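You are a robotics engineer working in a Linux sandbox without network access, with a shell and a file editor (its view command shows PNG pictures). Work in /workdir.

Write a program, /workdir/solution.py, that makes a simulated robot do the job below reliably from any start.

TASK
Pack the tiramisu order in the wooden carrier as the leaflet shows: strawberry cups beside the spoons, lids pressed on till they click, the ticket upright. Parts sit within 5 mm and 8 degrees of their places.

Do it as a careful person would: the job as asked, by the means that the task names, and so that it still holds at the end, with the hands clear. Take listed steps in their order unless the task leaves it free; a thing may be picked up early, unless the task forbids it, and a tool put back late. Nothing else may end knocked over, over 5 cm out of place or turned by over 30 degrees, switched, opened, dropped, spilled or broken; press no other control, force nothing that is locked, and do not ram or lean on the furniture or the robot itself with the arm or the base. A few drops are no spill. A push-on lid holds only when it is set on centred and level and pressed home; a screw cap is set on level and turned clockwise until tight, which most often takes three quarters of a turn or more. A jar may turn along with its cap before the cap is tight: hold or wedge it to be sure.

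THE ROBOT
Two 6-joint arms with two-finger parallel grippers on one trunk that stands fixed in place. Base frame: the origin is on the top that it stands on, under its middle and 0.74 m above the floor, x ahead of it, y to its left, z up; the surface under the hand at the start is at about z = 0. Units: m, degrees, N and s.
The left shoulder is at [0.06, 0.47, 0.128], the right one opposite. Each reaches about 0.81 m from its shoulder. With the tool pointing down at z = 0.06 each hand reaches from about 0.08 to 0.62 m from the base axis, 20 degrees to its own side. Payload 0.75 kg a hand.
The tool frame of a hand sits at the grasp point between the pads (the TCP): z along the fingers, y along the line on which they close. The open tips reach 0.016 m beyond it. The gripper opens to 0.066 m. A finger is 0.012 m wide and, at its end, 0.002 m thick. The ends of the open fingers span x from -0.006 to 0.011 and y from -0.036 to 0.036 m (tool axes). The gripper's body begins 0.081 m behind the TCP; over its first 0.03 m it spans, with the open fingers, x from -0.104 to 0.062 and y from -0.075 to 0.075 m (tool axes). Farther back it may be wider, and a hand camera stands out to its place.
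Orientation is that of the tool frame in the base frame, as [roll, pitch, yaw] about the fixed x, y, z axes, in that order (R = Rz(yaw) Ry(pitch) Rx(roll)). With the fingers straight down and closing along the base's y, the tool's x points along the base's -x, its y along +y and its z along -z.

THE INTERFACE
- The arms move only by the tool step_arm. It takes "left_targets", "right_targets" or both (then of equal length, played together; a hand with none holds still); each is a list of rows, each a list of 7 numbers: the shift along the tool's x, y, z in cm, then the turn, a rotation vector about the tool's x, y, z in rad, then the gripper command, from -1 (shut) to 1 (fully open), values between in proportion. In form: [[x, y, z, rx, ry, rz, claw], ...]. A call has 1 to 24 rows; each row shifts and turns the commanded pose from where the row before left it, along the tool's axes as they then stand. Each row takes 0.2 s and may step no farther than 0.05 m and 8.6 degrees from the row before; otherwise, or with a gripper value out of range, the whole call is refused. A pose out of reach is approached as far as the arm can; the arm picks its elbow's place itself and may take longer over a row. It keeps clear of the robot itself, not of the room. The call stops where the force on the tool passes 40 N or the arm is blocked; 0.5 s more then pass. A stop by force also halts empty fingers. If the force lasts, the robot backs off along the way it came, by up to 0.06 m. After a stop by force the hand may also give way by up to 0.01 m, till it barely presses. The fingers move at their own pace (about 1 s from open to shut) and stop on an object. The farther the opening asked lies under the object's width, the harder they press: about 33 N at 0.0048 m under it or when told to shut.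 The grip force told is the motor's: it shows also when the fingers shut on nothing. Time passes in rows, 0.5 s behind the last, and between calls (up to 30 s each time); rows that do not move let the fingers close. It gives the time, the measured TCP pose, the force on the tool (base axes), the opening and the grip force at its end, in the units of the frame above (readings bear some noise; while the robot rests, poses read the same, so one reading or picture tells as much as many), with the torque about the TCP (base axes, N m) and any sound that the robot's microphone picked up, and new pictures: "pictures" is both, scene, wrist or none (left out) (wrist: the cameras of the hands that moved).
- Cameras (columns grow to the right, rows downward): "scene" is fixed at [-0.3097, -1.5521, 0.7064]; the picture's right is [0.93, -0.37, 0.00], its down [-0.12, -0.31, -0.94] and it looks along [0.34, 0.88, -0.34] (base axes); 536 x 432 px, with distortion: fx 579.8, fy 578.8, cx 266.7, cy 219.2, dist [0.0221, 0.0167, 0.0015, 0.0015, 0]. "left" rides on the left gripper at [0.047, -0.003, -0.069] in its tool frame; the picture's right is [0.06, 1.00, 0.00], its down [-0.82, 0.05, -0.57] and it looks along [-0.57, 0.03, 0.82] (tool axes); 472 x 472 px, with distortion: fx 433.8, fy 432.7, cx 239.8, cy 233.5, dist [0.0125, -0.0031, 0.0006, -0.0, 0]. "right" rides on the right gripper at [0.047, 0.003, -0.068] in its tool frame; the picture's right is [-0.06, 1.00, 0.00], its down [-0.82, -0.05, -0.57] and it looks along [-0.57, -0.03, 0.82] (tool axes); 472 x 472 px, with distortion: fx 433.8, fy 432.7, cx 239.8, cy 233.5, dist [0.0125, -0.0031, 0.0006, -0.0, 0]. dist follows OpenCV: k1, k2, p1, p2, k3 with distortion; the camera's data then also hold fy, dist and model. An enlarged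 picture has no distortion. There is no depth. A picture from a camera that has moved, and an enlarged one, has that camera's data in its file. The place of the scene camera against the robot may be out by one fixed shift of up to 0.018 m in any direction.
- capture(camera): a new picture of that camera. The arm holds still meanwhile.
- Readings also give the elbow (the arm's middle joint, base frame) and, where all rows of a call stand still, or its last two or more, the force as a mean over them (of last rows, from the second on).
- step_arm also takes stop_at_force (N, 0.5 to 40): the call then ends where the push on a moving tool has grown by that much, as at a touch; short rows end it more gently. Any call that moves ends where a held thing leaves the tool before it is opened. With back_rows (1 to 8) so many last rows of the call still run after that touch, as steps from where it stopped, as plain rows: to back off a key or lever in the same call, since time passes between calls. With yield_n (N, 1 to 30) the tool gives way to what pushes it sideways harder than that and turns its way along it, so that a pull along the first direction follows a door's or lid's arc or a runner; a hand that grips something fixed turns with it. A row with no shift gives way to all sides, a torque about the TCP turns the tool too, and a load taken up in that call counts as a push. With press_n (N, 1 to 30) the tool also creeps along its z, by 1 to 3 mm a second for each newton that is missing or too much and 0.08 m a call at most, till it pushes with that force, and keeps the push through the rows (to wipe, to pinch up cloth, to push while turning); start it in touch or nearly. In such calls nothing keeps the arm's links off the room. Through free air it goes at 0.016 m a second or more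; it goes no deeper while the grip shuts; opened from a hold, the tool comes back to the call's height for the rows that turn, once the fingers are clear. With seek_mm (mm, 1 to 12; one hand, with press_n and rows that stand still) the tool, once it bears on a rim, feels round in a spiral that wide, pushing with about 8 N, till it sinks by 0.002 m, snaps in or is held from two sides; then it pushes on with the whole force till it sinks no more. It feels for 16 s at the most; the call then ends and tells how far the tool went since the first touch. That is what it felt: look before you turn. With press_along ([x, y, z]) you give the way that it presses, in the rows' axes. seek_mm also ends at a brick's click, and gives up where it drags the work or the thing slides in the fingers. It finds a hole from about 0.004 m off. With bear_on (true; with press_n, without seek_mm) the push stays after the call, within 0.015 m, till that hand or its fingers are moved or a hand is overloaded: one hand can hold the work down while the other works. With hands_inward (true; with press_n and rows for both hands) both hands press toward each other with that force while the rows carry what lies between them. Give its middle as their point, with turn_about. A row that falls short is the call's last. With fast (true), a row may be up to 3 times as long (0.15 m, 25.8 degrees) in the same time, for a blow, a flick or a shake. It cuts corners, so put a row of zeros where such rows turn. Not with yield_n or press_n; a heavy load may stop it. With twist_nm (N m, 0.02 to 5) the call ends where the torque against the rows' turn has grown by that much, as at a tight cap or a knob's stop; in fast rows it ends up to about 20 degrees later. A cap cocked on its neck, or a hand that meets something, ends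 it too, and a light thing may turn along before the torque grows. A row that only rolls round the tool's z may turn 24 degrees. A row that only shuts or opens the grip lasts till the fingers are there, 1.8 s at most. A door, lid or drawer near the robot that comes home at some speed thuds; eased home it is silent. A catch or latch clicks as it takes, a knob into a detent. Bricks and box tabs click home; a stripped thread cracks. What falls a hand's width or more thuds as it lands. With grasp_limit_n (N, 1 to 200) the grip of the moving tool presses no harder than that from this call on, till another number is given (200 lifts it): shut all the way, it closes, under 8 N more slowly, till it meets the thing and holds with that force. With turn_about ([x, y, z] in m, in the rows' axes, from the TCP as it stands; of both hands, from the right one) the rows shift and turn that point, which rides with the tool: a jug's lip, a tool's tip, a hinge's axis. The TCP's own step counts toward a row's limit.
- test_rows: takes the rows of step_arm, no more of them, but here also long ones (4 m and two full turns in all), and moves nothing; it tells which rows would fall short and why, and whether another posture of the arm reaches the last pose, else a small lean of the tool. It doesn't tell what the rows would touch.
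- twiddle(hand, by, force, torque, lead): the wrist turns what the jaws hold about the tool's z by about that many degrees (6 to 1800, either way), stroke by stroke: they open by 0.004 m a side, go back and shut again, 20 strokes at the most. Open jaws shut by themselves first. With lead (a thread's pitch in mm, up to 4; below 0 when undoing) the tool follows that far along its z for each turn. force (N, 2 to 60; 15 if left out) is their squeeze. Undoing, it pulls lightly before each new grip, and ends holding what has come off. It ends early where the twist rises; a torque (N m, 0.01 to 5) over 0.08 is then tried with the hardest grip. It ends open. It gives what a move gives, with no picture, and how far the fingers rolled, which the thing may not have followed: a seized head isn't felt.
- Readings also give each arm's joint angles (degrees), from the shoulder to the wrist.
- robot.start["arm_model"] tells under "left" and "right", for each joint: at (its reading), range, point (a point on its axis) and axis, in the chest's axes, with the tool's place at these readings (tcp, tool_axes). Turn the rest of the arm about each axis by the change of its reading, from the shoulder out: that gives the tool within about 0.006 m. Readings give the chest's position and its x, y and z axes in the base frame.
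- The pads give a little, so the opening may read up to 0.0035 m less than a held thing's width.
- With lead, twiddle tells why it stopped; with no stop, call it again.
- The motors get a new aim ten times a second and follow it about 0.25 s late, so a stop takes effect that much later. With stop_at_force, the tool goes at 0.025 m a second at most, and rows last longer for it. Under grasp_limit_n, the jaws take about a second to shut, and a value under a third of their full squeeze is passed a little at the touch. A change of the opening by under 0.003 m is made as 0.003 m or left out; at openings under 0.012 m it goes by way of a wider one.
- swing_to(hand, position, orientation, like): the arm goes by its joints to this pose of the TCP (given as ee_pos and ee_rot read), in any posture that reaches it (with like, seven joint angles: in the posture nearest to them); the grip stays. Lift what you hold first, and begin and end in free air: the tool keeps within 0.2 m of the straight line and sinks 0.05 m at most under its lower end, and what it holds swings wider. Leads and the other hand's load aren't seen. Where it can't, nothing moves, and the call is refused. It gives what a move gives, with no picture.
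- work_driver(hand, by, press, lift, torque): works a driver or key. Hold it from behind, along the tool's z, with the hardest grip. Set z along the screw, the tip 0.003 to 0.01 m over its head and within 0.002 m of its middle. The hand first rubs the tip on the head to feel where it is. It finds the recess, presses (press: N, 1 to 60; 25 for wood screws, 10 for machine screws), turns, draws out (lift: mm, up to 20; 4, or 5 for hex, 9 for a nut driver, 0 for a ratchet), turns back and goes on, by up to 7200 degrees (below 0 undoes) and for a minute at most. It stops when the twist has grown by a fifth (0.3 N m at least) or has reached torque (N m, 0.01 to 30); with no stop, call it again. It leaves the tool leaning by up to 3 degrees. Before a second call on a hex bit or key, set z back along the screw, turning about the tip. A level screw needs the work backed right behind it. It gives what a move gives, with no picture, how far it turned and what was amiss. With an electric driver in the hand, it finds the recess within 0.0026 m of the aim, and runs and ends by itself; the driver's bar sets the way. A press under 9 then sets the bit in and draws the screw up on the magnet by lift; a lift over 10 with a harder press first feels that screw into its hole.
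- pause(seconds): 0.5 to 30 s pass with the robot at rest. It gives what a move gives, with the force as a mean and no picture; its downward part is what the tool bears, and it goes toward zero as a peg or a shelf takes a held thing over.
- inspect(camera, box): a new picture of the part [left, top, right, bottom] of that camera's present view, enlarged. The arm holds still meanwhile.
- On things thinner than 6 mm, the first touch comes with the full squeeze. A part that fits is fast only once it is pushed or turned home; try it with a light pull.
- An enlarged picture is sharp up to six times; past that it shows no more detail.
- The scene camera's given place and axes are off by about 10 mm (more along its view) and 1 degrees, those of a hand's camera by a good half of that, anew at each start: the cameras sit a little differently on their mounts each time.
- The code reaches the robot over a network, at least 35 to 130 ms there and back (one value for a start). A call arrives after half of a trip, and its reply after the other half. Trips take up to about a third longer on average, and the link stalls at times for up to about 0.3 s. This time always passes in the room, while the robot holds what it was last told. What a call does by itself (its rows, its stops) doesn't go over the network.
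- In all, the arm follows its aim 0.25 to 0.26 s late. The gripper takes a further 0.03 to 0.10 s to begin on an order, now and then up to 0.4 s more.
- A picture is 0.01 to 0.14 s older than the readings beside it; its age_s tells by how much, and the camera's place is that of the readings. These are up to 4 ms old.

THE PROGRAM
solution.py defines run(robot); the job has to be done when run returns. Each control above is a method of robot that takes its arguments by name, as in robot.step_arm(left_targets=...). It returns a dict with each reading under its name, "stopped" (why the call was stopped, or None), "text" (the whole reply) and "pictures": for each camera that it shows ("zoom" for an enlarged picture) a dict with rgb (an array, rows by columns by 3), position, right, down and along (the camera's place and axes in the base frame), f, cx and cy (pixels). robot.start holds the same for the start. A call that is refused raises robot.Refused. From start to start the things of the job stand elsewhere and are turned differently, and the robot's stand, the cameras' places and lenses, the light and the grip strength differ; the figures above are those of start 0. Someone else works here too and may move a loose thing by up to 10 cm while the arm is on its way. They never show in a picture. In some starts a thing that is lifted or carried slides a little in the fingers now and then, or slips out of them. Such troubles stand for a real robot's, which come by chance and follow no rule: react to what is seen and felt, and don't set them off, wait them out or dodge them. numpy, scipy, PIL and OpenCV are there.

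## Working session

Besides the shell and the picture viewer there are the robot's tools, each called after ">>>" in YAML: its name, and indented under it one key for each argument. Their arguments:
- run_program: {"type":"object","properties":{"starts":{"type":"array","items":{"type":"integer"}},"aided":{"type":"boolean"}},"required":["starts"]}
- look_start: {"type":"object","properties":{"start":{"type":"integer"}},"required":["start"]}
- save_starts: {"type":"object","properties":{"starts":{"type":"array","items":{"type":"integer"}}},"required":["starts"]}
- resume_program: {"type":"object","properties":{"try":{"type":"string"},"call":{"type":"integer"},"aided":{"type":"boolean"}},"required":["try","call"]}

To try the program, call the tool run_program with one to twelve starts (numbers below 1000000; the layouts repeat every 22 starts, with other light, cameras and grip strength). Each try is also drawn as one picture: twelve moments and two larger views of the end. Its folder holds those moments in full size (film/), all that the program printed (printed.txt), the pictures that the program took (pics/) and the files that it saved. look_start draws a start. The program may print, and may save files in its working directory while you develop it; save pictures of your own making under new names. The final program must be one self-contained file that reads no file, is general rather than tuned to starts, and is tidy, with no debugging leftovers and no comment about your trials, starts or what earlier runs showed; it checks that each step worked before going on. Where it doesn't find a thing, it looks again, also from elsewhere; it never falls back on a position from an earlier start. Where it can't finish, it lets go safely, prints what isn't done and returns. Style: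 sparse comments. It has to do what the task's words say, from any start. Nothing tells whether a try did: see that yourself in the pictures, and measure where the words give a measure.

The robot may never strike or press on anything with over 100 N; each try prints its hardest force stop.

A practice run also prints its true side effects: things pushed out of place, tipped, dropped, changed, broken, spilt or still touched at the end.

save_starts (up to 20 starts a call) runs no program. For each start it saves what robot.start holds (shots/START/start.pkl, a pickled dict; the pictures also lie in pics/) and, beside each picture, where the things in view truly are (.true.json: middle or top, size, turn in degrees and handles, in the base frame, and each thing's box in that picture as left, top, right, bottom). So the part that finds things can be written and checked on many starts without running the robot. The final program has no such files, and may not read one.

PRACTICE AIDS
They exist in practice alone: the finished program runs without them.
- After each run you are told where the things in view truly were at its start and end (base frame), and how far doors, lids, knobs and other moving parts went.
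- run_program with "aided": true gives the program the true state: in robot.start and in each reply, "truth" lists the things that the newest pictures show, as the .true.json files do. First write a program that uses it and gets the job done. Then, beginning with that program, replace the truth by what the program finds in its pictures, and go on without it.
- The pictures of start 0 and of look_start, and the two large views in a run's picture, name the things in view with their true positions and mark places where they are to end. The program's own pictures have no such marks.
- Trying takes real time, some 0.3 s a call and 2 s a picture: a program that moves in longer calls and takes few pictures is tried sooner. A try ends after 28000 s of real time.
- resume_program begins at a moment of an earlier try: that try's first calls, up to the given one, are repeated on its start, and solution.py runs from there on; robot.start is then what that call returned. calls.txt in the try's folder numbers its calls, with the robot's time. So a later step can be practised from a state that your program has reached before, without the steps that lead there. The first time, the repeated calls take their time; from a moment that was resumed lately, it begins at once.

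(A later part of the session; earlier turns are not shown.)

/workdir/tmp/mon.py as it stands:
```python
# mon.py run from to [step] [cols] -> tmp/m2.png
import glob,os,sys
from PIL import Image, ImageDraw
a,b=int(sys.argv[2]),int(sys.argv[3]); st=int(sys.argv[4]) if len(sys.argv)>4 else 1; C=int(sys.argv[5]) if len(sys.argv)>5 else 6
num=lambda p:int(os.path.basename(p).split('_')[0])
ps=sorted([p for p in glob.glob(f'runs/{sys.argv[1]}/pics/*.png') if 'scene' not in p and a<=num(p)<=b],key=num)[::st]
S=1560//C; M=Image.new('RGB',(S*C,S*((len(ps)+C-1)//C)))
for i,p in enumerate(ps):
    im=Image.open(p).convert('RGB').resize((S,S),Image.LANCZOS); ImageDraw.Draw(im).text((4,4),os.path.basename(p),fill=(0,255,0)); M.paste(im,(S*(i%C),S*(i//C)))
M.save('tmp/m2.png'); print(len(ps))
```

>>> run_program:
  starts: [6000,6001,6002,6003,6004,6005,6006,6007,6008,6009,6010,6011]

```text
start 6000: the program ran to its end; ended at 1095 s after 819 calls; force stops 0; side effects: none; picture: runs/058_start6000/film.png
truly, at the start (base frame, m): wooden dessert carrier middle [0.306, 0.12, 0.02], turned -81.0 degrees; ice pack middle [0.25, 0.564, 0.012], turned 126.0 degrees; card pot holder middle [0.29, 0.369, 0.029], turned -166.0 degrees; coffee tiramisu cup middle [0.141, -0.01, 0.03], turned 167.0 degrees; strawberry tiramisu cup middle [0.055, -0.123, 0.03], turned 65.0 degrees; coffee tiramisu cup middle [0.302, -0.097, 0.03], turned 9.0 degrees; strawberry tiramisu cup middle [0.164, -0.218, 0.03], turned 68.0 degrees; wooden dessert spoon middle [0.453, 0.465, 0.053], turned -90.0 degrees; wooden dessert spoon middle [0.453, 0.425, 0.053], turned -90.0 degrees; wooden dessert spoon middle [0.447, 0.385, 0.053], turned -90.0 degrees; wooden dessert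 spoon middle [0.453, 0.345, 0.053], turned -90.0 degrees; order ticket middle [0.452, 0.265, 0.049], turned -90.0 degrees; domed lid middle [0.035, -0.271, 0.008], turned 99.0 degrees; domed lid middle [0.305, -0.266, 0.008], turned 82.0 degrees; domed lid middle [0.42, -0.197, 0.008], turned -13.0 degrees; domed lid middle [0.423, -0.306, 0.008], turned 115.0 degrees
truly, at the end (base frame, m): wooden dessert carrier middle [0.306, 0.12, 0.02], turned -81.0 degrees; ice pack middle [0.298, 0.129, 0.017], turned 99.0 degrees; card pot holder middle [0.297, 0.13, 0.06], turned 99.0 degrees; strawberry tiramisu cup middle [0.351, 0.096, 0.035], turned -152.0 degrees; coffee tiramisu cup middle [0.243, 0.164, 0.035], turned 18.0 degrees; strawberry tiramisu cup middle [0.257, 0.082, 0.035], turned 63.0 degrees; wooden dessert spoon middle [0.372, 0.029, 0.055], turned -81.0 degrees; wooden dessert spoon middle [0.336, 0.024, 0.055], turned -81.0 degrees; wooden dessert spoon middle [0.293, 0.016, 0.055], turned -81.0 degrees; wooden dessert spoon middle [0.257, 0.011, 0.055], turned -81.0 degrees; order ticket middle [0.401, 0.144, 0.062], turned -81.0 degrees; domed lid middle [0.351, 0.096, 0.066], turned -77.0 degrees; domed lid middle [0.243, 0.164, 0.066], turned 76.0 degrees; domed lid middle [0.336, 0.179, 0.066], turned -61.0 degrees; domed lid middle [0.257, 0.082, 0.066], turned 154.0 degrees

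start 6001: the program ran to its end; ended at 1154 s after 868 calls; force stops 0; side effects: none; picture: runs/058_start6001/film.png
truly, at the start (base frame, m): wooden dessert carrier middle [0.411, -0.024, 0.02], turned -94.0 degrees; ice pack middle [0.256, 0.42, 0.012], turned 89.0 degrees; card pot holder middle [0.227, 0.228, 0.029], turned -176.0 degrees; coffee tiramisu cup middle [0.224, -0.178, 0.03], turned 129.0 degrees; strawberry tiramisu cup middle [0.242, -0.302, 0.03], turned 100.0 degrees; coffee tiramisu cup middle [0.362, -0.227, 0.03], turned 48.0 degrees; strawberry tiramisu cup middle [0.338, -0.334, 0.03], turned 41.0 degrees; wooden dessert spoon middle [0.503, 0.365, 0.053], turned -90.0 degrees; wooden dessert spoon middle [0.503, 0.325, 0.053], turned -90.0 degrees; wooden dessert spoon middle [0.497, 0.285, 0.053], turned -90.0 degrees; wooden dessert spoon middle [0.503, 0.245, 0.053], turned -90.0 degrees; order ticket middle [0.502, 0.165, 0.049], turned -90.0 degrees; domed lid middle [0.155, -0.271, 0.008], turned -99.0 degrees; domed lid middle [0.209, -0.432, 0.008], turned -71.0 degrees; domed lid middle [0.449, -0.216, 0.008], turned -107.0 degrees; domed lid middle [0.434, -0.369, 0.008], turned -124.0 degrees
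truly, at the end (base frame, m): wooden dessert carrier middle [0.411, -0.025, 0.02], turned -94.0 degrees; card pot holder middle [0.405, -0.014, 0.06], turned 86.0 degrees; coffee tiramisu cup middle [0.359, 0.03, 0.035], turned 94.0 degrees; strawberry tiramisu cup middle [0.449, -0.059, 0.035], turned 66.0 degrees; coffee tiramisu cup middle [0.457, 0.026, 0.035], turned 14.0 degrees; strawberry tiramisu cup middle [0.353, -0.055, 0.035], turned 36.0 degrees; wooden dessert spoon middle [0.339, -0.121, 0.055], turned -94.0 degrees; wooden dessert spoon middle [0.38, -0.123, 0.055], turned -95.0 degrees; wooden dessert spoon middle [0.419, -0.126, 0.055], turned 86.0 degrees; wooden dessert spoon middle [0.459, -0.129, 0.055], turned -94.0 degrees; order ticket middle [0.506, -0.021, 0.063], turned -94.0 degrees; domed lid middle [0.457, 0.026, 0.066], turned 166.0 degrees; domed lid middle [0.359, 0.03, 0.066], turned 90.0 degrees; domed lid middle [0.353, -0.055, 0.066], turned -96.0 degrees; domed lid middle [0.449, -0.059, 0.066], turned -111.0 degrees

start 6002: the program ran to its end; ended at 1008 s after 768 calls; force stops 0; side effects: none; picture: runs/058_start6002/film.png
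truly, at the start (base frame, m): wooden dessert carrier middle [0.313, -0.027, 0.02], turned -88.0 degrees; ice pack middle [0.299, 0.442, 0.012], turned -137.0 degrees; card pot holder middle [0.152, 0.224, 0.029], turned -21.0 degrees; coffee tiramisu cup middle [0.243, -0.256, 0.03], turned 180.0 degrees; strawberry tiramisu cup middle [0.093, -0.324, 0.03], turned 66.0 degrees; coffee tiramisu cup middle [0.356, -0.21, 0.03], turned 179.0 degrees; strawberry tiramisu cup middle [0.341, -0.282, 0.03], turned 15.0 degrees; wooden dessert spoon middle [0.502, 0.365, 0.053], turned -90.0 degrees; wooden dessert spoon middle [0.502, 0.325, 0.053], turned -90.0 degrees; wooden dessert spoon middle [0.497, 0.285, 0.053], turned -90.0 degrees; wooden dessert spoon middle [0.503, 0.245, 0.053], turned -90.0 degrees; domed lid middle [0.236, -0.452, 0.008], turned -157.0 degrees; domed lid middle [0.435, -0.506, 0.008], turned 40.0 degrees; domed lid middle [0.458, -0.249, 0.008], turned -89.0 degrees; domed lid middle [0.411, -0.378, 0.008], turned 59.0 degrees; leaflet middle [0.637, -0.111, 0.133], turned -91.0 degrees
truly, at the end (base frame, m): wooden dessert carrier middle [0.313, -0.027, 0.02], turned -88.0 degrees; card pot holder middle [0.306, -0.018, 0.06], turned -88.0 degrees; coffee tiramisu cup middle [0.352, 0.026, 0.035], turned 168.0 degrees; strawberry tiramisu cup middle [0.356, -0.056, 0.035], turned 8.0 degrees; coffee tiramisu cup middle [0.255, 0.024, 0.035], turned 154.0 degrees; strawberry tiramisu cup middle [0.258, -0.062, 0.035], turned -54.0 degrees; wooden dessert spoon middle [0.252, -0.13, 0.055], turned -88.0 degrees; wooden dessert spoon middle [0.372, -0.126, 0.055], turned -87.0 degrees; wooden dessert spoon middle [0.293, -0.128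, 0.055], turned -88.0 degrees; wooden dessert spoon middle [0.332, -0.126, 0.055], turned -88.0 degrees; order ticket middle [0.408, -0.013, 0.063], turned -88.0 degrees; domed lid middle [0.255, 0.024, 0.066], turned -107.0 degrees; domed lid middle [0.352, 0.026, 0.066], turned 89.0 degrees; domed lid middle [0.258, -0.062, 0.066], turned -70.0 degrees; domed lid middle [0.356, -0.056, 0.066], turned 76.0 degrees

start 6003: the program ran to its end; ended at 1080 s after 782 calls; force stops 0; side effects: none; picture: runs/058_start6003/film.png
truly, at the start (base frame, m): wooden dessert carrier middle [0.335, 0.094, 0.02], turned -117.0 degrees; ice pack middle [0.293, 0.548, 0.012], turned -177.0 degrees; card pot holder middle [0.259, 0.366, 0.029], turned 170.0 degrees; coffee tiramisu cup middle [0.149, -0.147, 0.03], turned -90.0 degrees; strawberry tiramisu cup middle [0.204, -0.294, 0.03], turned -164.0 degrees; coffee tiramisu cup middle [0.264, -0.107, 0.03], turned -36.0 degrees; strawberry tiramisu cup middle [0.295, -0.215, 0.03], turned 21.0 degrees; wooden dessert spoon middle [0.502, 0.465, 0.053], turned -90.0 degrees; wooden dessert spoon middle [0.502, 0.425, 0.053], turned -90.0 degrees; wooden dessert spoon middle [0.497, 0.385, 0.053], turned -90.0 degrees; wooden dessert spoon middle [0.502, 0.345, 0.053], turned -90.0 degrees; order ticket middle [0.501, 0.265, 0.049], turned -90.0 degrees; domed lid middle [0.198, -0.433, 0.008], turned -91.0 degrees; domed lid middle [0.422, -0.415, 0.008], turned 5.0 degrees; domed lid middle [0.474, -0.147, 0.008], turned 50.0 degrees; domed lid middle [0.567, -0.292, 0.008], turned -51.0 degrees
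truly, at the end (base frame, m): wooden dessert carrier middle [0.335, 0.094, 0.02], turned -117.0 degrees; ice pack middle [0.335, 0.106, 0.017], turned 63.0 degrees; card pot holder middle [0.333, 0.106, 0.06], turned 62.0 degrees; coffee tiramisu cup middle [0.311, 0.167, 0.035], turned -40.0 degrees; strawberry tiramisu cup middle [0.355, 0.046, 0.035], turned -116.0 degrees; coffee tiramisu cup middle [0.394, 0.121, 0.035], turned 11.0 degrees; strawberry tiramisu cup middle [0.271, 0.093, 0.035], turned -35.0 degrees; wooden dessert spoon middle [0.339, -0.019, 0.055], turned -117.0 degrees; wooden dessert spoon middle [0.303, -0.001, 0.055], turned -117.0 degrees; wooden dessert spoon middle [0.268, 0.017, 0.055], turned -117.0 degrees; wooden dessert spoon middle [0.233, 0.035, 0.055], turned -117.0 degrees; order ticket middle [0.425, 0.058, 0.063], turned -117.0 degrees; domed lid middle [0.394, 0.121, 0.066], turned -178.0 degrees; domed lid middle [0.311, 0.167, 0.066], turned 97.0 degrees; domed lid middle [0.271, 0.093, 0.066], turned 54.0 degrees; domed lid middle [0.355, 0.046, 0.066], turned 28.0 degrees

start 6004: the program ran to its end; ended at 1068 s after 794 calls; force stops 0; side effects: none; picture: runs/058_start6004/film.png
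truly, at the start (base frame, m): wooden dessert carrier middle [0.26, -0.026, 0.02], turned -93.0 degrees; ice pack middle [0.262, 0.482, 0.012], turned -151.0 degrees; card pot holder middle [0.263, 0.243, 0.029], turned -116.0 degrees; coffee tiramisu cup middle [0.043, -0.136, 0.03], turned -123.0 degrees; strawberry tiramisu cup middle [0.145, -0.294, 0.03], turned -60.0 degrees; coffee tiramisu cup middle [0.312, -0.194, 0.03], turned -12.0 degrees; strawberry tiramisu cup middle [0.189, -0.201, 0.03], turned 121.0 degrees; wooden dessert spoon middle [0.453, 0.415, 0.053], turned -90.0 degrees; wooden dessert spoon middle [0.453, 0.375, 0.053], turned -90.0 degrees; wooden dessert spoon middle [0.447, 0.335, 0.053], turned -90.0 degrees; wooden dessert spoon middle [0.453, 0.295, 0.053], turned -90.0 degrees; order ticket middle [0.452, 0.215, 0.049], turned -90.0 degrees; domed lid middle [0.274, -0.341, 0.008], turned -175.0 degrees; domed lid middle [0.38, -0.454, 0.008], turned 85.0 degrees; domed lid middle [0.401, -0.243, 0.008], turned -128.0 degrees; domed lid middle [0.49, -0.372, 0.008], turned -79.0 degrees
truly, at the end (base frame, m): wooden dessert carrier middle [0.26, -0.026, 0.02], turned -93.0 degrees; card pot holder middle [0.254, -0.016, 0.06], turned -92.0 degrees; coffee tiramisu cup middle [0.208, 0.028, 0.035], turned -140.0 degrees; strawberry tiramisu cup middle [0.206, -0.057, 0.035], turned -107.0 degrees; coffee tiramisu cup middle [0.304, 0.024, 0.035], turned -14.0 degrees; strawberry tiramisu cup middle [0.299, -0.06, 0.035], turned 74.0 degrees; wooden dessert spoon middle [0.191, -0.125, 0.055], turned -93.0 degrees; wooden dessert spoon middle [0.231, -0.126, 0.055], turned -93.0 degrees; wooden dessert spoon middle [0.271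, -0.126, 0.055], turned -93.0 degrees; wooden dessert spoon middle [0.31, -0.128, 0.055], turned -93.0 degrees; order ticket middle [0.356, -0.021, 0.063], turned -93.0 degrees; domed lid middle [0.206, -0.057, 0.066], turned -164.0 degrees; domed lid middle [0.304, 0.024, 0.066], turned 128.0 degrees; domed lid middle [0.208, 0.028, 0.066], turned -41.0 degrees; domed lid middle [0.299, -0.06, 0.066], turned -65.0 degrees

start 6005: the program ran to its end; ended at 1131 s after 810 calls; force stops 0; side effects: none; picture: runs/058_start6005/film.png
truly, at the start (base frame, m): wooden dessert carrier middle [0.312, 0.084, 0.02], turned -97.0 degrees; ice pack middle [0.395, 0.571, 0.012], turned 103.0 degrees; card pot holder middle [0.296, 0.334, 0.029], turned -80.0 degrees; coffee tiramisu cup middle [0.201, -0.091, 0.03], turned -168.0 degrees; strawberry tiramisu cup middle [0.116, -0.112, 0.03], turned 80.0 degrees; coffee tiramisu cup middle [0.364, -0.118, 0.03], turned 170.0 degrees; strawberry tiramisu cup middle [0.233, -0.166, 0.03], turned -6.0 degrees; wooden dessert spoon middle [0.503, 0.465, 0.053], turned -90.0 degrees; wooden dessert spoon middle [0.503, 0.425, 0.053], turned -90.0 degrees; wooden dessert spoon middle [0.497, 0.385, 0.053], turned -90.0 degrees; wooden dessert spoon middle [0.503, 0.345, 0.053], turned -90.0 degrees; order ticket middle [0.502, 0.265, 0.049], turned -90.0 degrees; domed lid middle [0.11, -0.291, 0.008], turned 53.0 degrees; domed lid middle [0.366, -0.305, 0.008], turned 140.0 degrees; domed lid middle [0.465, -0.096, 0.008], turned -46.0 degrees; domed lid middle [0.425, -0.215, 0.008], turned -85.0 degrees
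truly, at the end (base frame, m): wooden dessert carrier middle [0.312, 0.084, 0.02], turned -97.0 degrees; card pot holder middle [0.306, 0.096, 0.06], turned -97.0 degrees; strawberry tiramisu cup middle [0.253, 0.06, 0.035], turned 29.0 degrees; coffee tiramisu cup middle [0.263, 0.144, 0.035], turned -152.0 degrees; strawberry tiramisu cup middle [0.35, 0.05, 0.035], turned 48.0 degrees; wooden dessert spoon middle [0.355, -0.022, 0.055], turned -97.0 degrees; wooden dessert spoon middle [0.315, -0.017, 0.055], turned -98.0 degrees; wooden dessert spoon middle [0.272, -0.012, 0.055], turned -97.0 degrees; wooden dessert spoon middle [0.235, -0.006, 0.055], turned -97.0 degrees; order ticket middle [0.408, 0.081, 0.063], turned -97.0 degrees; domed lid middle [0.263, 0.144, 0.066], turned -58.0 degrees; domed lid middle [0.253, 0.06, 0.066], turned 149.0 degrees; domed lid middle [0.35, 0.05, 0.066], turned 24.0 degrees; domed lid middle [0.359, 0.132, 0.066], turned -148.0 degrees

start 6006: the program ran to its end; ended at 1147 s after 830 calls; force stops 0; side effects: none; picture: runs/058_start6006/film.png
truly, at the start (base frame, m): wooden dessert carrier middle [0.331, 0.049, 0.02], turned -90.0 degrees; ice pack middle [0.249, 0.537, 0.012], turned -105.0 degrees; card pot holder middle [0.279, 0.31, 0.029], turned 170.0 degrees; coffee tiramisu cup middle [0.163, -0.015, 0.03], turned 14.0 degrees; strawberry tiramisu cup middle [0.238, -0.121, 0.03], turned 66.0 degrees; coffee tiramisu cup middle [0.345, -0.115, 0.03], turned -39.0 degrees; strawberry tiramisu cup middle [0.335, -0.212, 0.03], turned -148.0 degrees; wooden dessert spoon middle [0.502, 0.465, 0.053], turned -90.0 degrees; wooden dessert spoon middle [0.502, 0.425, 0.053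], turned -90.0 degrees; wooden dessert spoon middle [0.497, 0.385, 0.053], turned -90.0 degrees; wooden dessert spoon middle [0.502, 0.345, 0.053], turned -90.0 degrees; order ticket middle [0.501, 0.265, 0.049], turned -90.0 degrees; domed lid middle [0.193, -0.303, 0.008], turned 133.0 degrees; domed lid middle [0.433, -0.426, 0.008], turned -30.0 degrees; domed lid middle [0.444, -0.147, 0.008], turned -82.0 degrees; domed lid middle [0.469, -0.259, 0.008], turned -108.0 degrees
truly, at the end (base frame, m): wooden dessert carrier middle [0.331, 0.049, 0.02], turned -90.0 degrees; card pot holder middle [0.325, 0.06, 0.06], turned 90.0 degrees; strawberry tiramisu cup middle [0.276, 0.017, 0.035], turned 37.0 degrees; coffee tiramisu cup middle [0.278, 0.103, 0.035], turned -53.0 degrees; strawberry tiramisu cup middle [0.373, 0.019, 0.035], turned 168.0 degrees; wooden dessert spoon middle [0.303, -0.051, 0.055], turned -90.0 degrees; wooden dessert spoon middle [0.267, -0.052, 0.055], turned -90.0 degrees; wooden dessert spoon middle [0.343, -0.052, 0.055], turned -90.0 degrees; wooden dessert spoon middle [0.382, -0.052, 0.055], turned -89.0 degrees; order ticket middle [0.425, 0.059, 0.063], turned -90.0 degrees; domed lid middle [0.278, 0.103, 0.066], turned -61.0 degrees; domed lid middle [0.371, 0.103, 0.066], turned 31.0 degrees; domed lid middle [0.276, 0.017, 0.066], turned -81.0 degrees; domed lid middle [0.373, 0.019, 0.066], turned -94.0 degrees

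start 6007: the program ran to its end; ended at 1076 s after 771 calls; force stops 0; side effects: none; picture: runs/058_start6007/film.png
truly, at the start (base frame, m): wooden dessert carrier middle [0.36, 0.069, 0.02], turned -175.0 degrees; ice pack middle [0.267, 0.539, 0.012], turned -97.0 degrees; card pot holder middle [0.27, 0.315, 0.029], turned -103.0 degrees; coffee tiramisu cup middle [0.14, -0.035, 0.03], turned -154.0 degrees; strawberry tiramisu cup middle [0.187, -0.237, 0.03], turned 122.0 degrees; coffee tiramisu cup middle [0.331, -0.115, 0.03], turned 14.0 degrees; strawberry tiramisu cup middle [0.304, -0.22, 0.03], turned 91.0 degrees; wooden dessert spoon middle [0.502, 0.465, 0.053], turned -90.0 degrees; wooden dessert spoon middle [0.502, 0.425, 0.053], turned -90.0 degrees; wooden dessert spoon middle [0.497, 0.385, 0.053], turned -90.0 degrees; wooden dessert spoon middle [0.502, 0.345, 0.053], turned -90.0 degrees; order ticket middle [0.501, 0.265, 0.049], turned -90.0 degrees; domed lid middle [0.447, -0.129, 0.008], turned 115.0 degrees; domed lid middle [0.422, -0.229, 0.008], turned -13.0 degrees; leaflet middle [0.634, 0.006, 0.133], turned -91.0 degrees
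truly, at the end (base frame, m): wooden dessert carrier middle [0.36, 0.069, 0.02], turned -175.0 degrees; ice pack middle [0.369, 0.077, 0.017], turned -175.0 degrees; card pot holder middle [0.368, 0.078, 0.06], turned 5.0 degrees; coffee tiramisu cup middle [0.414, 0.034, 0.035], turned -105.0 degrees; strawberry tiramisu cup middle [0.322, 0.124, 0.035], turned 127.0 degrees; coffee tiramisu cup middle [0.405, 0.128, 0.035], turned 19.0 degrees; strawberry tiramisu cup middle [0.331, 0.025, 0.035], turned 111.0 degrees; wooden dessert spoon middle [0.266, 0.009, 0.055], turned -175.0 degrees; wooden dessert spoon middle [0.262, 0.046, 0.055], turned -175.0 degrees; wooden dessert spoon middle [0.259, 0.085, 0.055], turned -175.0 degrees; wooden dessert spoon middle [0.255, 0.125, 0.055], turned -175.0 degrees; order ticket middle [0.378, -0.024, 0.063], turned -175.0 degrees; domed lid middle [0.331, 0.025, 0.066], turned 146.0 degrees; domed lid middle [0.405, 0.128, 0.066], turned -160.0 degrees; domed lid middle [0.322, 0.124, 0.066], turned -166.0 degrees; domed lid middle [0.414, 0.034, 0.066], turned -10.0 degrees

start 6008: the program ran to its end; ended at 1059 s after 803 calls; force stops 0; side effects: none; picture: runs/058_start6008/film.png
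truly, at the start (base frame, m): wooden dessert carrier middle [0.347, 0.07, 0.02], turned -90.0 degrees; ice pack middle [0.292, 0.588, 0.012], turned 2.0 degrees; card pot holder middle [0.281, 0.342, 0.029], turned -69.0 degrees; coffee tiramisu cup middle [0.295, -0.092, 0.03], turned -135.0 degrees; strawberry tiramisu cup middle [0.171, -0.188, 0.03], turned 94.0 degrees; coffee tiramisu cup middle [0.387, -0.12, 0.03], turned -125.0 degrees; strawberry tiramisu cup middle [0.25, -0.215, 0.03], turned -124.0 degrees; wooden dessert spoon middle [0.502, 0.465, 0.053], turned -90.0 degrees; wooden dessert spoon middle [0.502, 0.425, 0.053], turned -90.0 degrees; wooden dessert spoon middle [0.497, 0.385, 0.053], turned -90.0 degrees; wooden dessert spoon middle [0.502, 0.345, 0.053], turned -90.0 degrees; order ticket middle [0.501, 0.265, 0.049], turned -90.0 degrees; domed lid middle [0.196, -0.367, 0.008], turned 55.0 degrees; domed lid middle [0.327, -0.422, 0.008], turned 140.0 degrees; domed lid middle [0.468, -0.123, 0.008], turned -77.0 degrees; domed lid middle [0.381, -0.3, 0.008], turned -4.0 degrees
truly, at the end (base frame, m): wooden dessert carrier middle [0.347, 0.07, 0.02], turned -90.0 degrees; ice pack middle [0.341, 0.08, 0.017], turned -90.0 degrees; card pot holder middle [0.34, 0.082, 0.06], turned -90.0 degrees; coffee tiramisu cup middle [0.389, 0.125, 0.035], turned -60.0 degrees; strawberry tiramisu cup middle [0.291, 0.04, 0.035], turned 63.0 degrees; strawberry tiramisu cup middle [0.388, 0.039, 0.035], turned -93.0 degrees; wooden dessert spoon middle [0.318, -0.03, 0.055], turned -90.0 degrees; wooden dessert spoon middle [0.278, -0.03, 0.055], turned -90.0 degrees; order ticket middle [0.444, 0.08, 0.063], turned -90.0 degrees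; domed lid middle [0.389, 0.125, 0.066], turned 127.0 degrees; domed lid middle [0.388, 0.039, 0.066], turned -107.0 degrees; domed lid middle [0.291, 0.04, 0.066], turned 25.0 degrees; bread tray middle [0.255, -0.81, 0.015], turned -90.0 degrees

start 6009: the program ran to its end; ended at 1067 s after 781 calls; force stops 0; side effects: none; picture: runs/058_start6009/film.png
truly, at the start (base frame, m): wooden dessert carrier middle [0.297, -0.032, 0.02], turned -88.0 degrees; ice pack middle [0.266, 0.441, 0.012], turned 152.0 degrees; card pot holder middle [0.215, 0.226, 0.029], turned 64.0 degrees; coffee tiramisu cup middle [0.072, -0.297, 0.03], turned 131.0 degrees; strawberry tiramisu cup middle [0.204, -0.402, 0.03], turned 117.0 degrees; coffee tiramisu cup middle [0.122, -0.089, 0.03], turned -38.0 degrees; strawberry tiramisu cup middle [0.197, -0.259, 0.03], turned -157.0 degrees; wooden dessert spoon middle [0.403, 0.365, 0.053], turned -90.0 degrees; wooden dessert spoon middle [0.403, 0.325, 0.053], turned -90.0 degrees; wooden dessert spoon middle [0.397, 0.285, 0.053], turned -90.0 degrees; wooden dessert spoon middle [0.403, 0.245, 0.053], turned -90.0 degrees; order ticket middle [0.402, 0.165, 0.049], turned -90.0 degrees; domed lid middle [0.413, -0.431, 0.008], turned -118.0 degrees; domed lid middle [0.373, -0.224, 0.008], turned -60.0 degrees; domed lid middle [0.361, -0.344, 0.008], turned -78.0 degrees; leaflet middle [0.536, -0.1, 0.133], turned -90.0 degrees
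truly, at the end (base frame, m): wooden dessert carrier middle [0.297, -0.032, 0.02], turned -88.0 degrees; ice pack middle [0.289, -0.022, 0.017], turned 93.0 degrees; card pot holder middle [0.289, -0.022, 0.06], turned 92.0 degrees; coffee tiramisu cup middle [0.335, 0.021, 0.035], turned 89.0 degrees; strawberry tiramisu cup middle [0.241, -0.066, 0.035], turned 119.0 degrees; coffee tiramisu cup middle [0.239, 0.018, 0.035], turned 24.0 degrees; strawberry tiramisu cup middle [0.338, -0.062, 0.035], turned 162.0 degrees; wooden dessert spoon middle [0.235, -0.135, 0.055], turned -88.0 degrees; wooden dessert spoon middle [0.356, -0.129, 0.055], turned -88.0 degrees; wooden dessert spoon middle [0.276, -0.133, 0.055], turned -89.0 degrees; wooden dessert spoon middle [0.316, -0.131, 0.055], turned -89.0 degrees; order ticket middle [0.389, -0.017, 0.063], turned -88.0 degrees; domed lid middle [0.239, 0.018, 0.066], turned 89.0 degrees; domed lid middle [0.335, 0.021, 0.066], turned -71.0 degrees; domed lid middle [0.338, -0.062, 0.066], turned -72.0 degrees; domed lid middle [0.241, -0.066, 0.066], turned -61.0 degrees

start 6010: the program ran to its end; ended at 1052 s after 761 calls; force stops 0; side effects: none; picture: runs/058_start6010/film.png
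truly, at the start (base frame, m): wooden dessert carrier middle [0.261, 0.065, 0.02], turned 150.0 degrees; ice pack middle [0.4, 0.549, 0.012], turned -124.0 degrees; card pot holder middle [0.358, 0.335, 0.029], turned -93.0 degrees; coffee tiramisu cup middle [0.281, -0.172, 0.03], turned 110.0 degrees; strawberry tiramisu cup middle [0.191, -0.209, 0.03], turned 34.0 degrees; coffee tiramisu cup middle [0.38, -0.139, 0.03], turned -16.0 degrees; strawberry tiramisu cup middle [0.379, -0.244, 0.03], turned 12.0 degrees; wooden dessert spoon middle [0.503, 0.465, 0.053], turned -90.0 degrees; wooden dessert spoon middle [0.503, 0.425, 0.053], turned -90.0 degrees; wooden dessert spoon middle [0.497, 0.385, 0.053], turned -90.0 degrees; wooden dessert spoon middle [0.503, 0.345, 0.053], turned -90.0 degrees; order ticket middle [0.502, 0.265, 0.049], turned -90.0 degrees; domed lid middle [0.183, -0.366, 0.008], turned -7.0 degrees; domed lid middle [0.385, -0.353, 0.008], turned 87.0 degrees; domed lid middle [0.468, -0.106, 0.008], turned -124.0 degrees; domed lid middle [0.478, -0.218, 0.008], turned -90.0 degrees
truly, at the end (base frame, m): wooden dessert carrier middle [0.261, 0.066, 0.02], turned 150.0 degrees; ice pack middle [0.274, 0.066, 0.017], turned 150.0 degrees; card pot holder middle [0.273, 0.067, 0.06], turned -30.0 degrees; coffee tiramisu cup middle [0.333, 0.087, 0.035], turned 125.0 degrees; strawberry tiramisu cup middle [0.212, 0.045, 0.035], turned 34.0 degrees; coffee tiramisu cup middle [0.286, 0.004, 0.035], turned -1.0 degrees; wooden dessert spoon middle [0.147, 0.067, 0.055], turned 150.0 degrees; wooden dessert spoon middle [0.168, 0.106, 0.055], turned 150.0 degrees; wooden dessert spoon middle [0.186, 0.137, 0.055], turned 150.0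 degrees; wooden dessert spoon middle [0.207, 0.172, 0.055], turned 150.0 degrees; order ticket middle [0.224, -0.023, 0.063], turned 150.0 degrees; domed lid middle [0.333, 0.087, 0.066], turned 158.0 degrees; domed lid middle [0.286, 0.004, 0.066], turned 147.0 degrees; domed lid middle [0.212, 0.045, 0.066], turned -95.0 degrees; domed lid middle [0.261, 0.132, 0.066], turned -44.0 degrees; bread tray middle [0.255, -0.81, 0.015], turned -90.0 degrees

start 6011: the program ran to its end; ended at 1035 s after 757 calls; force stops 0; side effects: none; picture: runs/058_start6011/film.png
truly, at the start (base frame, m): wooden dessert carrier middle [0.294, 0.089, 0.02], turned 101.0 degrees; ice pack middle [0.373, 0.597, 0.012], turned 128.0 degrees; card pot holder middle [0.285, 0.364, 0.029], turned -139.0 degrees; coffee tiramisu cup middle [0.185, -0.124, 0.03], turned 108.0 degrees; strawberry tiramisu cup middle [0.269, -0.167, 0.03], turned -69.0 degrees; coffee tiramisu cup middle [0.367, -0.131, 0.03], turned 0.0 degrees; strawberry tiramisu cup middle [0.376, -0.219, 0.03], turned 52.0 degrees; wooden dessert spoon middle [0.503, 0.465, 0.053], turned -90.0 degrees; wooden dessert spoon middle [0.503, 0.425, 0.053], turned -90.0 degrees; wooden dessert spoon middle [0.497, 0.385, 0.053], turned -90.0 degrees; wooden dessert spoon middle [0.503, 0.345, 0.053], turned -90.0 degrees; order ticket middle [0.502, 0.265, 0.049], turned -90.0 degrees; domed lid middle [0.158, -0.286, 0.008], turned -85.0 degrees; domed lid middle [0.274, -0.385, 0.008], turned 158.0 degrees; domed lid middle [0.454, -0.115, 0.008], turned -84.0 degrees; domed lid middle [0.471, -0.243, 0.008], turned -123.0 degrees
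truly, at the end (base frame, m): wooden dessert carrier middle [0.294, 0.089, 0.02], turned 101.0 degrees; ice pack middle [0.301, 0.081, 0.017], turned 101.0 degrees; card pot holder middle [0.303, 0.081, 0.06], turned 100.0 degrees; coffee tiramisu cup middle [0.358, 0.05, 0.035], turned 57.0 degrees; coffee tiramisu cup middle [0.264, 0.031, 0.035], turned -6.0 degrees; strawberry tiramisu cup middle [0.248, 0.116, 0.035], turned 48.0 degrees; wooden dessert spoon middle [0.221, 0.176, 0.055], turned -79.0 degrees; wooden dessert spoon middle [0.26, 0.185, 0.055], turned -79.0 degrees; wooden dessert spoon middle [0.299, 0.193, 0.055], turned -79.0 degrees; wooden dessert spoon middle [0.34, 0.201, 0.055], turned -79.0 degrees; order ticket middle [0.204, 0.061, 0.063], turned 101.0 degrees; domed lid middle [0.264, 0.031, 0.066], turned -91.0 degrees; domed lid middle [0.358, 0.05, 0.066], turned -178.0 degrees; domed lid middle [0.248, 0.116, 0.066], turned -74.0 degrees; domed lid middle [0.344, 0.13, 0.066], turned -144.0 degrees
```

```bash
cd /workdir && for d in runs/058_*; do echo "$d: $(cat $d/printed.txt | tr '\n' '|' | cut -c1-250)"; done; cat tmp/tol.py; cat tmp/last.py
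```

```text
runs/058_start6000: 
runs/058_start6001: 
runs/058_start6002: 
runs/058_start6003: 
runs/058_start6004: 
runs/058_start6005: 
runs/058_start6006: 
runs/058_start6007: 
runs/058_start6008: 
runs/058_start6009: 
runs/058_start6010: 
runs/058_start6011: 
# offsets from the seats (mm) of the reported end poses; lines: start | carrier x y yaw | kind x y ...
import sys,numpy as np,itertools
seat={'i':[(0,0)],'h':[(0,0)],'s':[(42,48),(42,-48)],'c':[(-42,48),(-42,-48)],'l':list(itertools.product((42,-42),(48,-48))),'p':[(110,y) for y in(-60,-20,20,60)],'t':[(0,102)]}
for line in sys.stdin:
    if not line.strip(): continue
    name,car,parts=line.split('|'); x,y,a=map(float,car.split()); a=np.radians(a); R=np.array([[np.cos(a),-np.sin(a)],[np.sin(a),np.cos(a)]])
    o=np.array([x,y])-R@[10,7]; worst={}
    for p in parts.split(','):
        k,*v=p.split()
        for q in np.reshape(list(map(float,v)),(-1,2)):
            worst.setdefault(k,[]).append(min(np.linalg.norm(R.T@(q-o)-s) for s in seat[k]))
    print(name,' '.join('%s%d:%.1f'%(k,len(v),max(v)) for k,v in worst.items()))
import sys,glob,os
from PIL import Image, ImageDraw
ds=sorted(glob.glob('runs/'+sys.argv[1]),key=lambda d:int(d.split('start')[1])); k=int(sys.argv[2]) if len(sys.argv)>2 else 1
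S=400; n=len(ds); cols=4; M=Image.new('RGB',(S*cols,S*((n+cols-1)//cols)))
for i,d in enumerate(ds):
    ps=sorted([p for p in glob.glob(d+'/pics/*.png') if 'scene' not in p],key=lambda p:int(os.path.basename(p).split('_')[0]))
    im=Image.open(ps[-k]).convert('RGB').resize((S,S),Image.LANCZOS); ImageDraw.Draw(im).text((4,4),d.split('/')[1]+' '+os.path.basename(ps[-k]),fill=(0,255,0))
    M.paste(im,(S*(i%cols),S*(i//cols)))
M.save('tmp/m.png')
```

```bash
cd /workdir && python3 tmp/tol.py <<'EOF'
6000|306 120 -81|i 298 129,h 297 130,s 351 96,c 243 164,s 257 82,p 372 29,p 336 24,p 293 16,p 257 11,t 401 144,l 351 96,l 243 164,l 336 179,l 257 82
6001|411 -25 -94|h 405 -14,c 359 30,s 449 -59,c 457 26,s 353 -55,p 339 -121,p 380 -123,p 419 -126,p 459 -129,t 506 -21,l 457 26,l 359 30,l 353 -55,l 449 -59
6002|313 -27 -88|h 306 -18,c 352 26,s 356 -56,c 255 24,s 258 -62,p 252 -130,p 372 -126,p 293 -128,p 332 -126,t 408 -13,l 255 24,l 352 26,l 258 -62,l 356 -56
6003|335 94 -117|i 335 106,h 333 106,c 311 167,s 355 46,c 394 121,s 271 93,p 339 -19,p 303 -1,p 268 17,p 233 35,t 425 58,l 394 121,l 311 167,l 271 93,l 355 46
6004|260 -26 -93|h 254 -16,c 208 28,s 206 -57,c 304 24,s 299 -60,p 191 -125,p 231 -126,p 271 -126,p 310 -128,t 356 -21,l 206 -57,l 304 24,l 208 28,l 299 -60
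6005|312 84 -97|h 306 96,s 253 60,c 263 144,s 350 50,p 355 -22,p 315 -17,p 272 -12,p 235 -6,t 408 81,l 263 144,l 253 60,l 350 50,l 359 132
6006|331 49 -90|h 325 60,s 276 17,c 278 103,s 373 19,p 303 -51,p 267 -52,p 343 -52,p 382 -52,t 425 59,l 278 103,l 371 103,l 276 17,l 373 19
6007|360 69 -175|i 369 77,h 368 78,c 414 34,s 322 124,c 405 128,s 331 25,p 266 9,p 262 46,p 259 85,p 255 125,t 378 -24,l 331 25,l 405 128,l 322 124,l 414 34
6008|347 70 -90|i 341 80,h 340 82,c 389 125,s 291 40,s 388 39,p 318 -30,p 278 -30,t 444 80,l 389 125,l 388 39,l 291 40
6009|297 -32 -88|i 289 -22,h 289 -22,c 335 21,s 241 -66,c 239 18,s 338 -62,p 235 -135,p 356 -129,p 276 -133,p 316 -131,t 389 -17,l 239 18,l 335 21,l 338 -62,l 241 -66
6010|261 66 150|i 274 66,h 273 67,c 333 87,s 212 45,c 286 4,p 147 67,p 168 106,p 186 137,p 207 172,t 224 -23,l 333 87,l 286 4,l 212 45,l 261 132
6011|294 89 101|i 301 81,h 303 81,c 358 50,c 264 31,s 248 116,p 221 176,p 260 185,p 299 193,p 340 201,t 204 61,l 264 31,l 358 50,l 248 116,l 344 130
EOF
python3 tmp/last.py 'runs/058_*'
```

```text
6000 i1:0.5 h1:1.3 s2:2.2 c1:1.4 p4:2.2 t1:2.8 l4:2.7
6001 h1:0.6 c2:2.5 s2:2.1 p4:2.9 t1:0.8 l4:2.5
6002 h1:0.8 c2:1.5 s2:1.8 p4:3.5 t1:0.8 l4:1.8
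6003 i1:1.7 h1:0.3 c2:2.2 s2:2.6 p4:3.1 t1:2.0 l4:2.6
6004 h1:0.6 c2:0.8 s2:3.2 p4:4.1 t1:0.6 l4:3.2
6005 h1:1.3 s2:3.0 c1:1.8 p4:2.6 t1:1.4 l4:3.0
6006 h1:1.4 s2:2.2 c1:2.8 p4:3.2 t1:1.0 l4:2.8
6007 i1:0.4 h1:1.8 c2:2.0 s2:3.3 p4:2.4 t1:0.8 l4:3.3
6008 i1:1.0 h1:2.0 c1:3.2 s2:2.2 p2:2.0 t1:2.0 l3:3.2
6009 i1:0.7 h1:0.7 c2:1.2 s2:2.2 p4:2.8 t1:3.1 l4:2.2
6010 i1:1.4 h1:0.2 c2:0.8 s1:1.7 p4:3.2 t1:2.5 l4:2.4
6011 i1:1.8 h1:0.5 c2:1.6 s1:3.4 p4:2.5 t1:1.3 l4:3.4Traceback (most recent call last):
    fh = fp.fileno()
         ^^^^^^^^^
AttributeError: '_idat' object has no attribute 'fileno'

During handling of the above exception, another exception occurred:

Traceback (most recent call last):
  File "/workdir/tmp/last.py", line 9, in <module>
    M.save('tmp/m.png')
    ~~~~~~^^^^^^^^^^^^^
ValueError: cannot write empty image
```

```bash
cd /workdir && python3 tmp/last.py '058_*'; ls runs/058_start6008 runs/058_start6008/film; ls runs/058_start6008/pics | tail -8
```

```text
runs/058_start6008:
calls.txt
film
film.png
pics
printed.txt
solution.py

runs/058_start6008/film:
00_0s.png
01_49s.png
02_91s.png
03_137s.png
04_194s.png
05_267s.png
06_368s.png
07_503s.png
08_693s.png
09_809s.png
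10_948s.png
11_1059s.png
834_right.json
834_right.png
850_left.json
850_left.png
851_right.json
851_right.png
855_right.json
855_right.png
```

View /workdir/tmp/m.png

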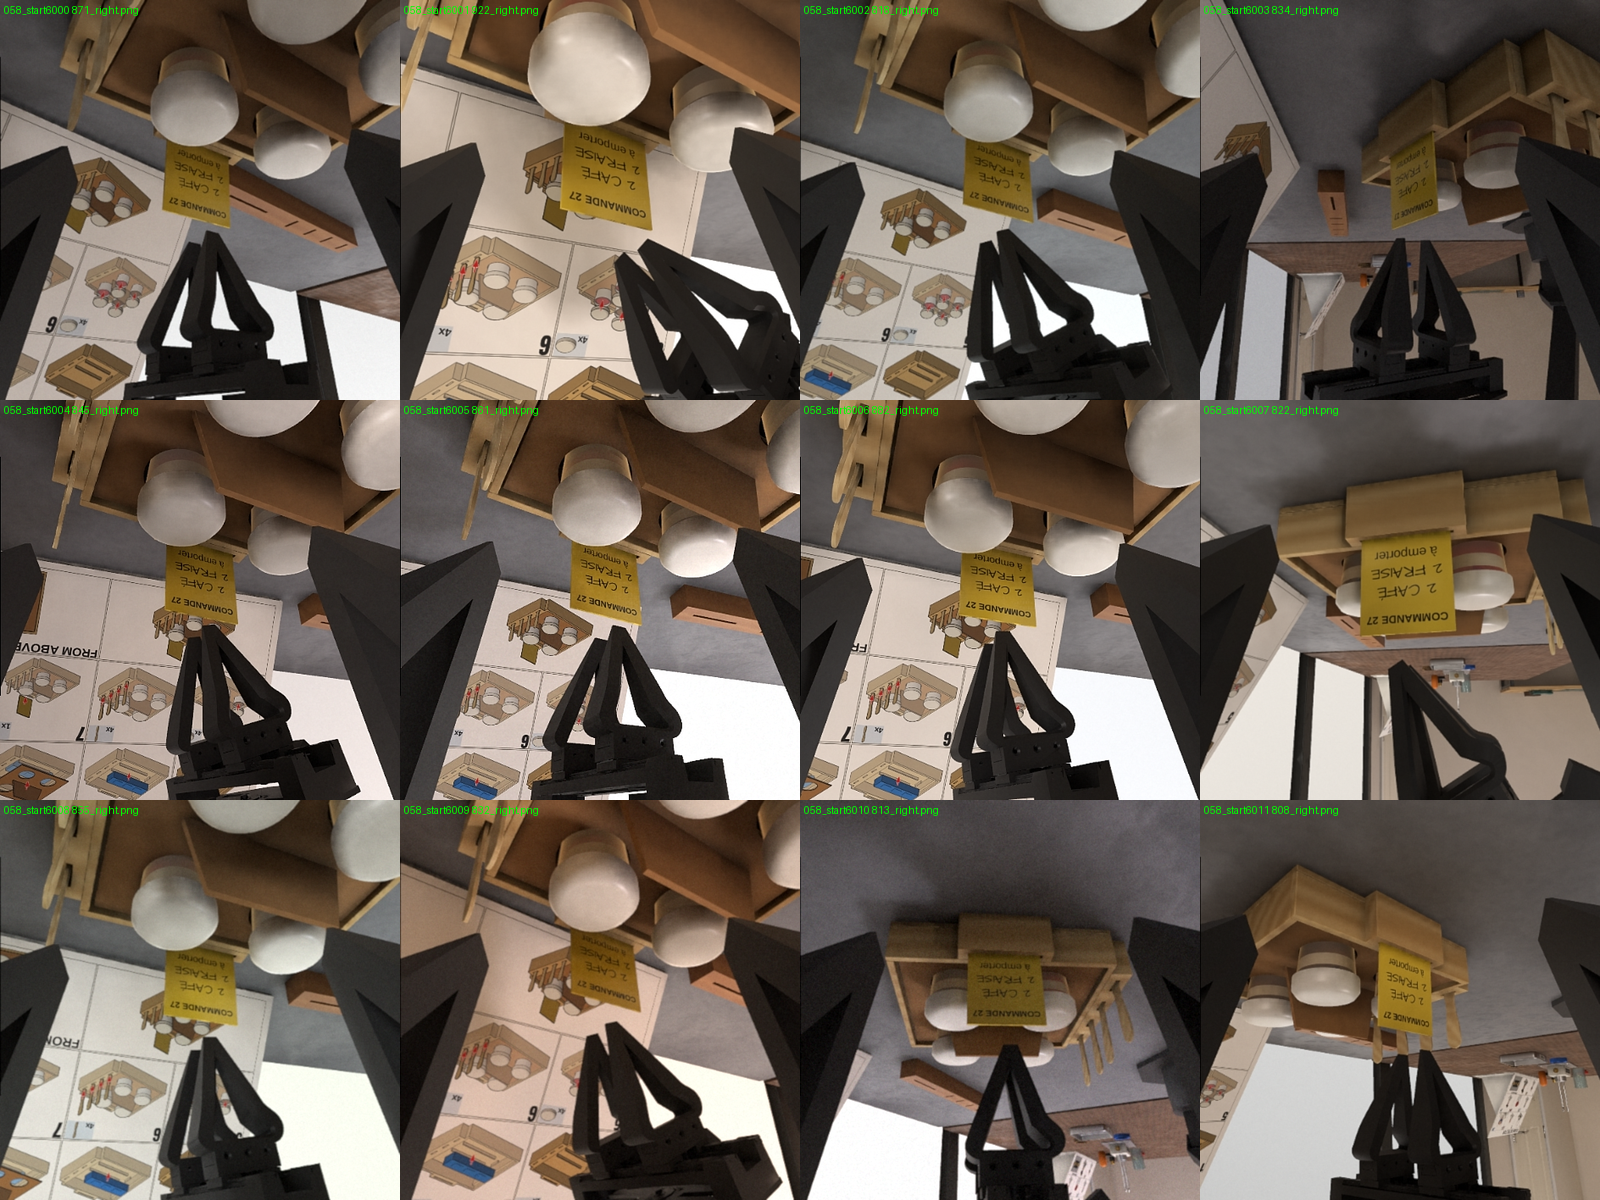

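View /workdir/runs/058_start6008/film.png

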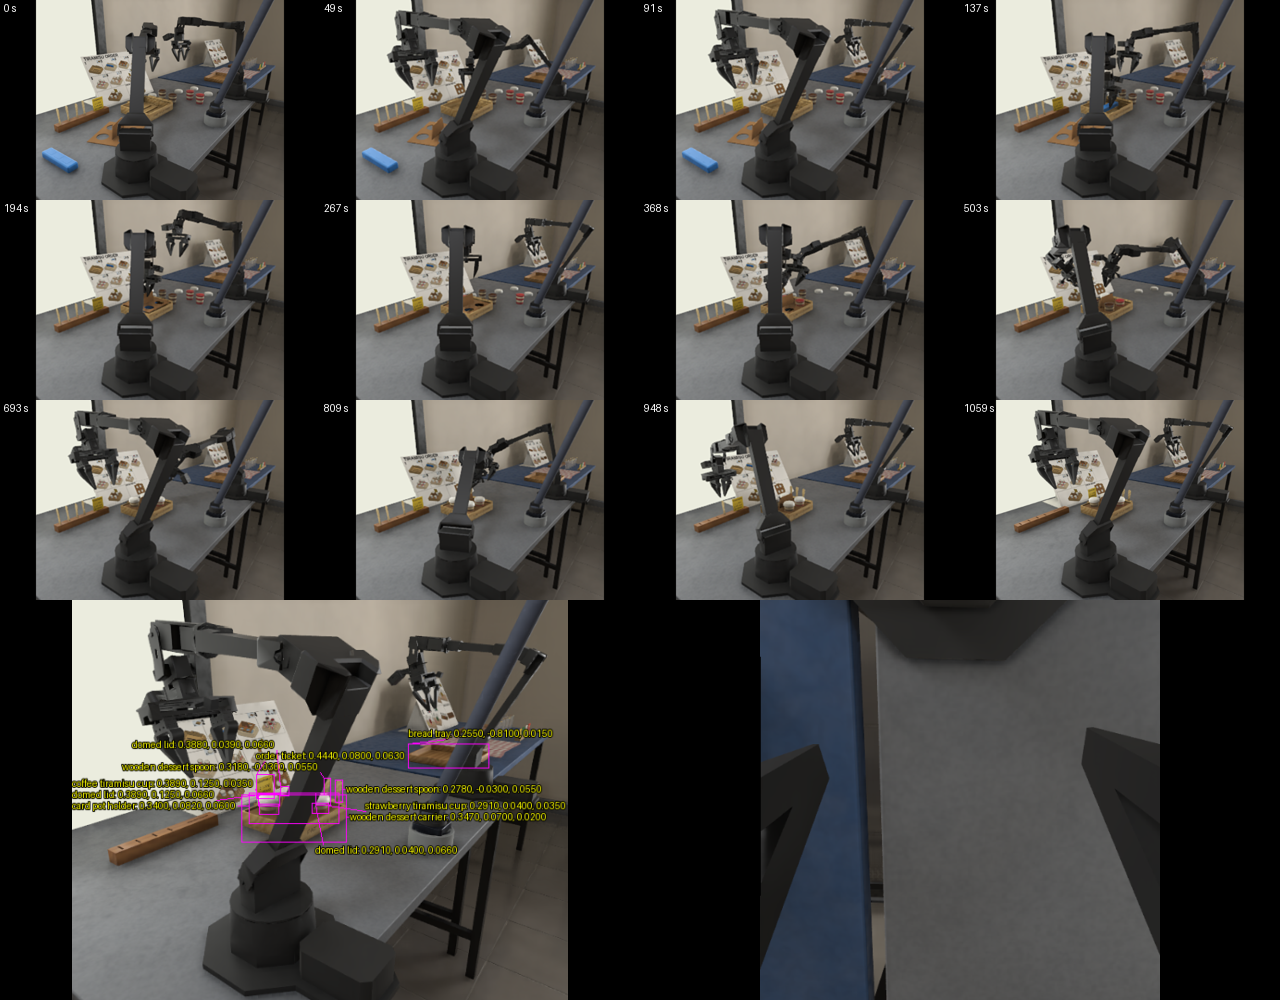

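```bash
cd /workdir && grep -n -i "click" runs/058_start6008/calls.txt | cut -c1-200 | head; for d in runs/058_*; do echo "$d clicks: $(grep -i -c click $d/calls.txt) thuds: $(grep -i -c thud $d/calls.txt)"; done; tail -5 runs/058_start6008/calls.txt | cut -c1-250; python3 tmp/mon.py 058_start6008 790 860 1 4
```

```text
runs/058_start6000 clicks: 0 thuds: 0
runs/058_start6001 clicks: 0 thuds: 0
runs/058_start6002 clicks: 0 thuds: 0
runs/058_start6003 clicks: 0 thuds: 0
runs/058_start6004 clicks: 0 thuds: 0
runs/058_start6005 clicks: 0 thuds: 0
runs/058_start6006 clicks: 0 thuds: 0
runs/058_start6007 clicks: 0 thuds: 0
runs/058_start6008 clicks: 0 thuds: 0
runs/058_start6009 clicks: 0 thuds: 0
runs/058_start6010 clicks: 0 thuds: 0
runs/058_start6011 clicks: 0 thuds: 0
799 1049.7 s step_arm
800 1049.7 s capture
801 1050.9 s step_arm
802 1054.9 s step_arm
803 1058.8 s step_arm
11
```

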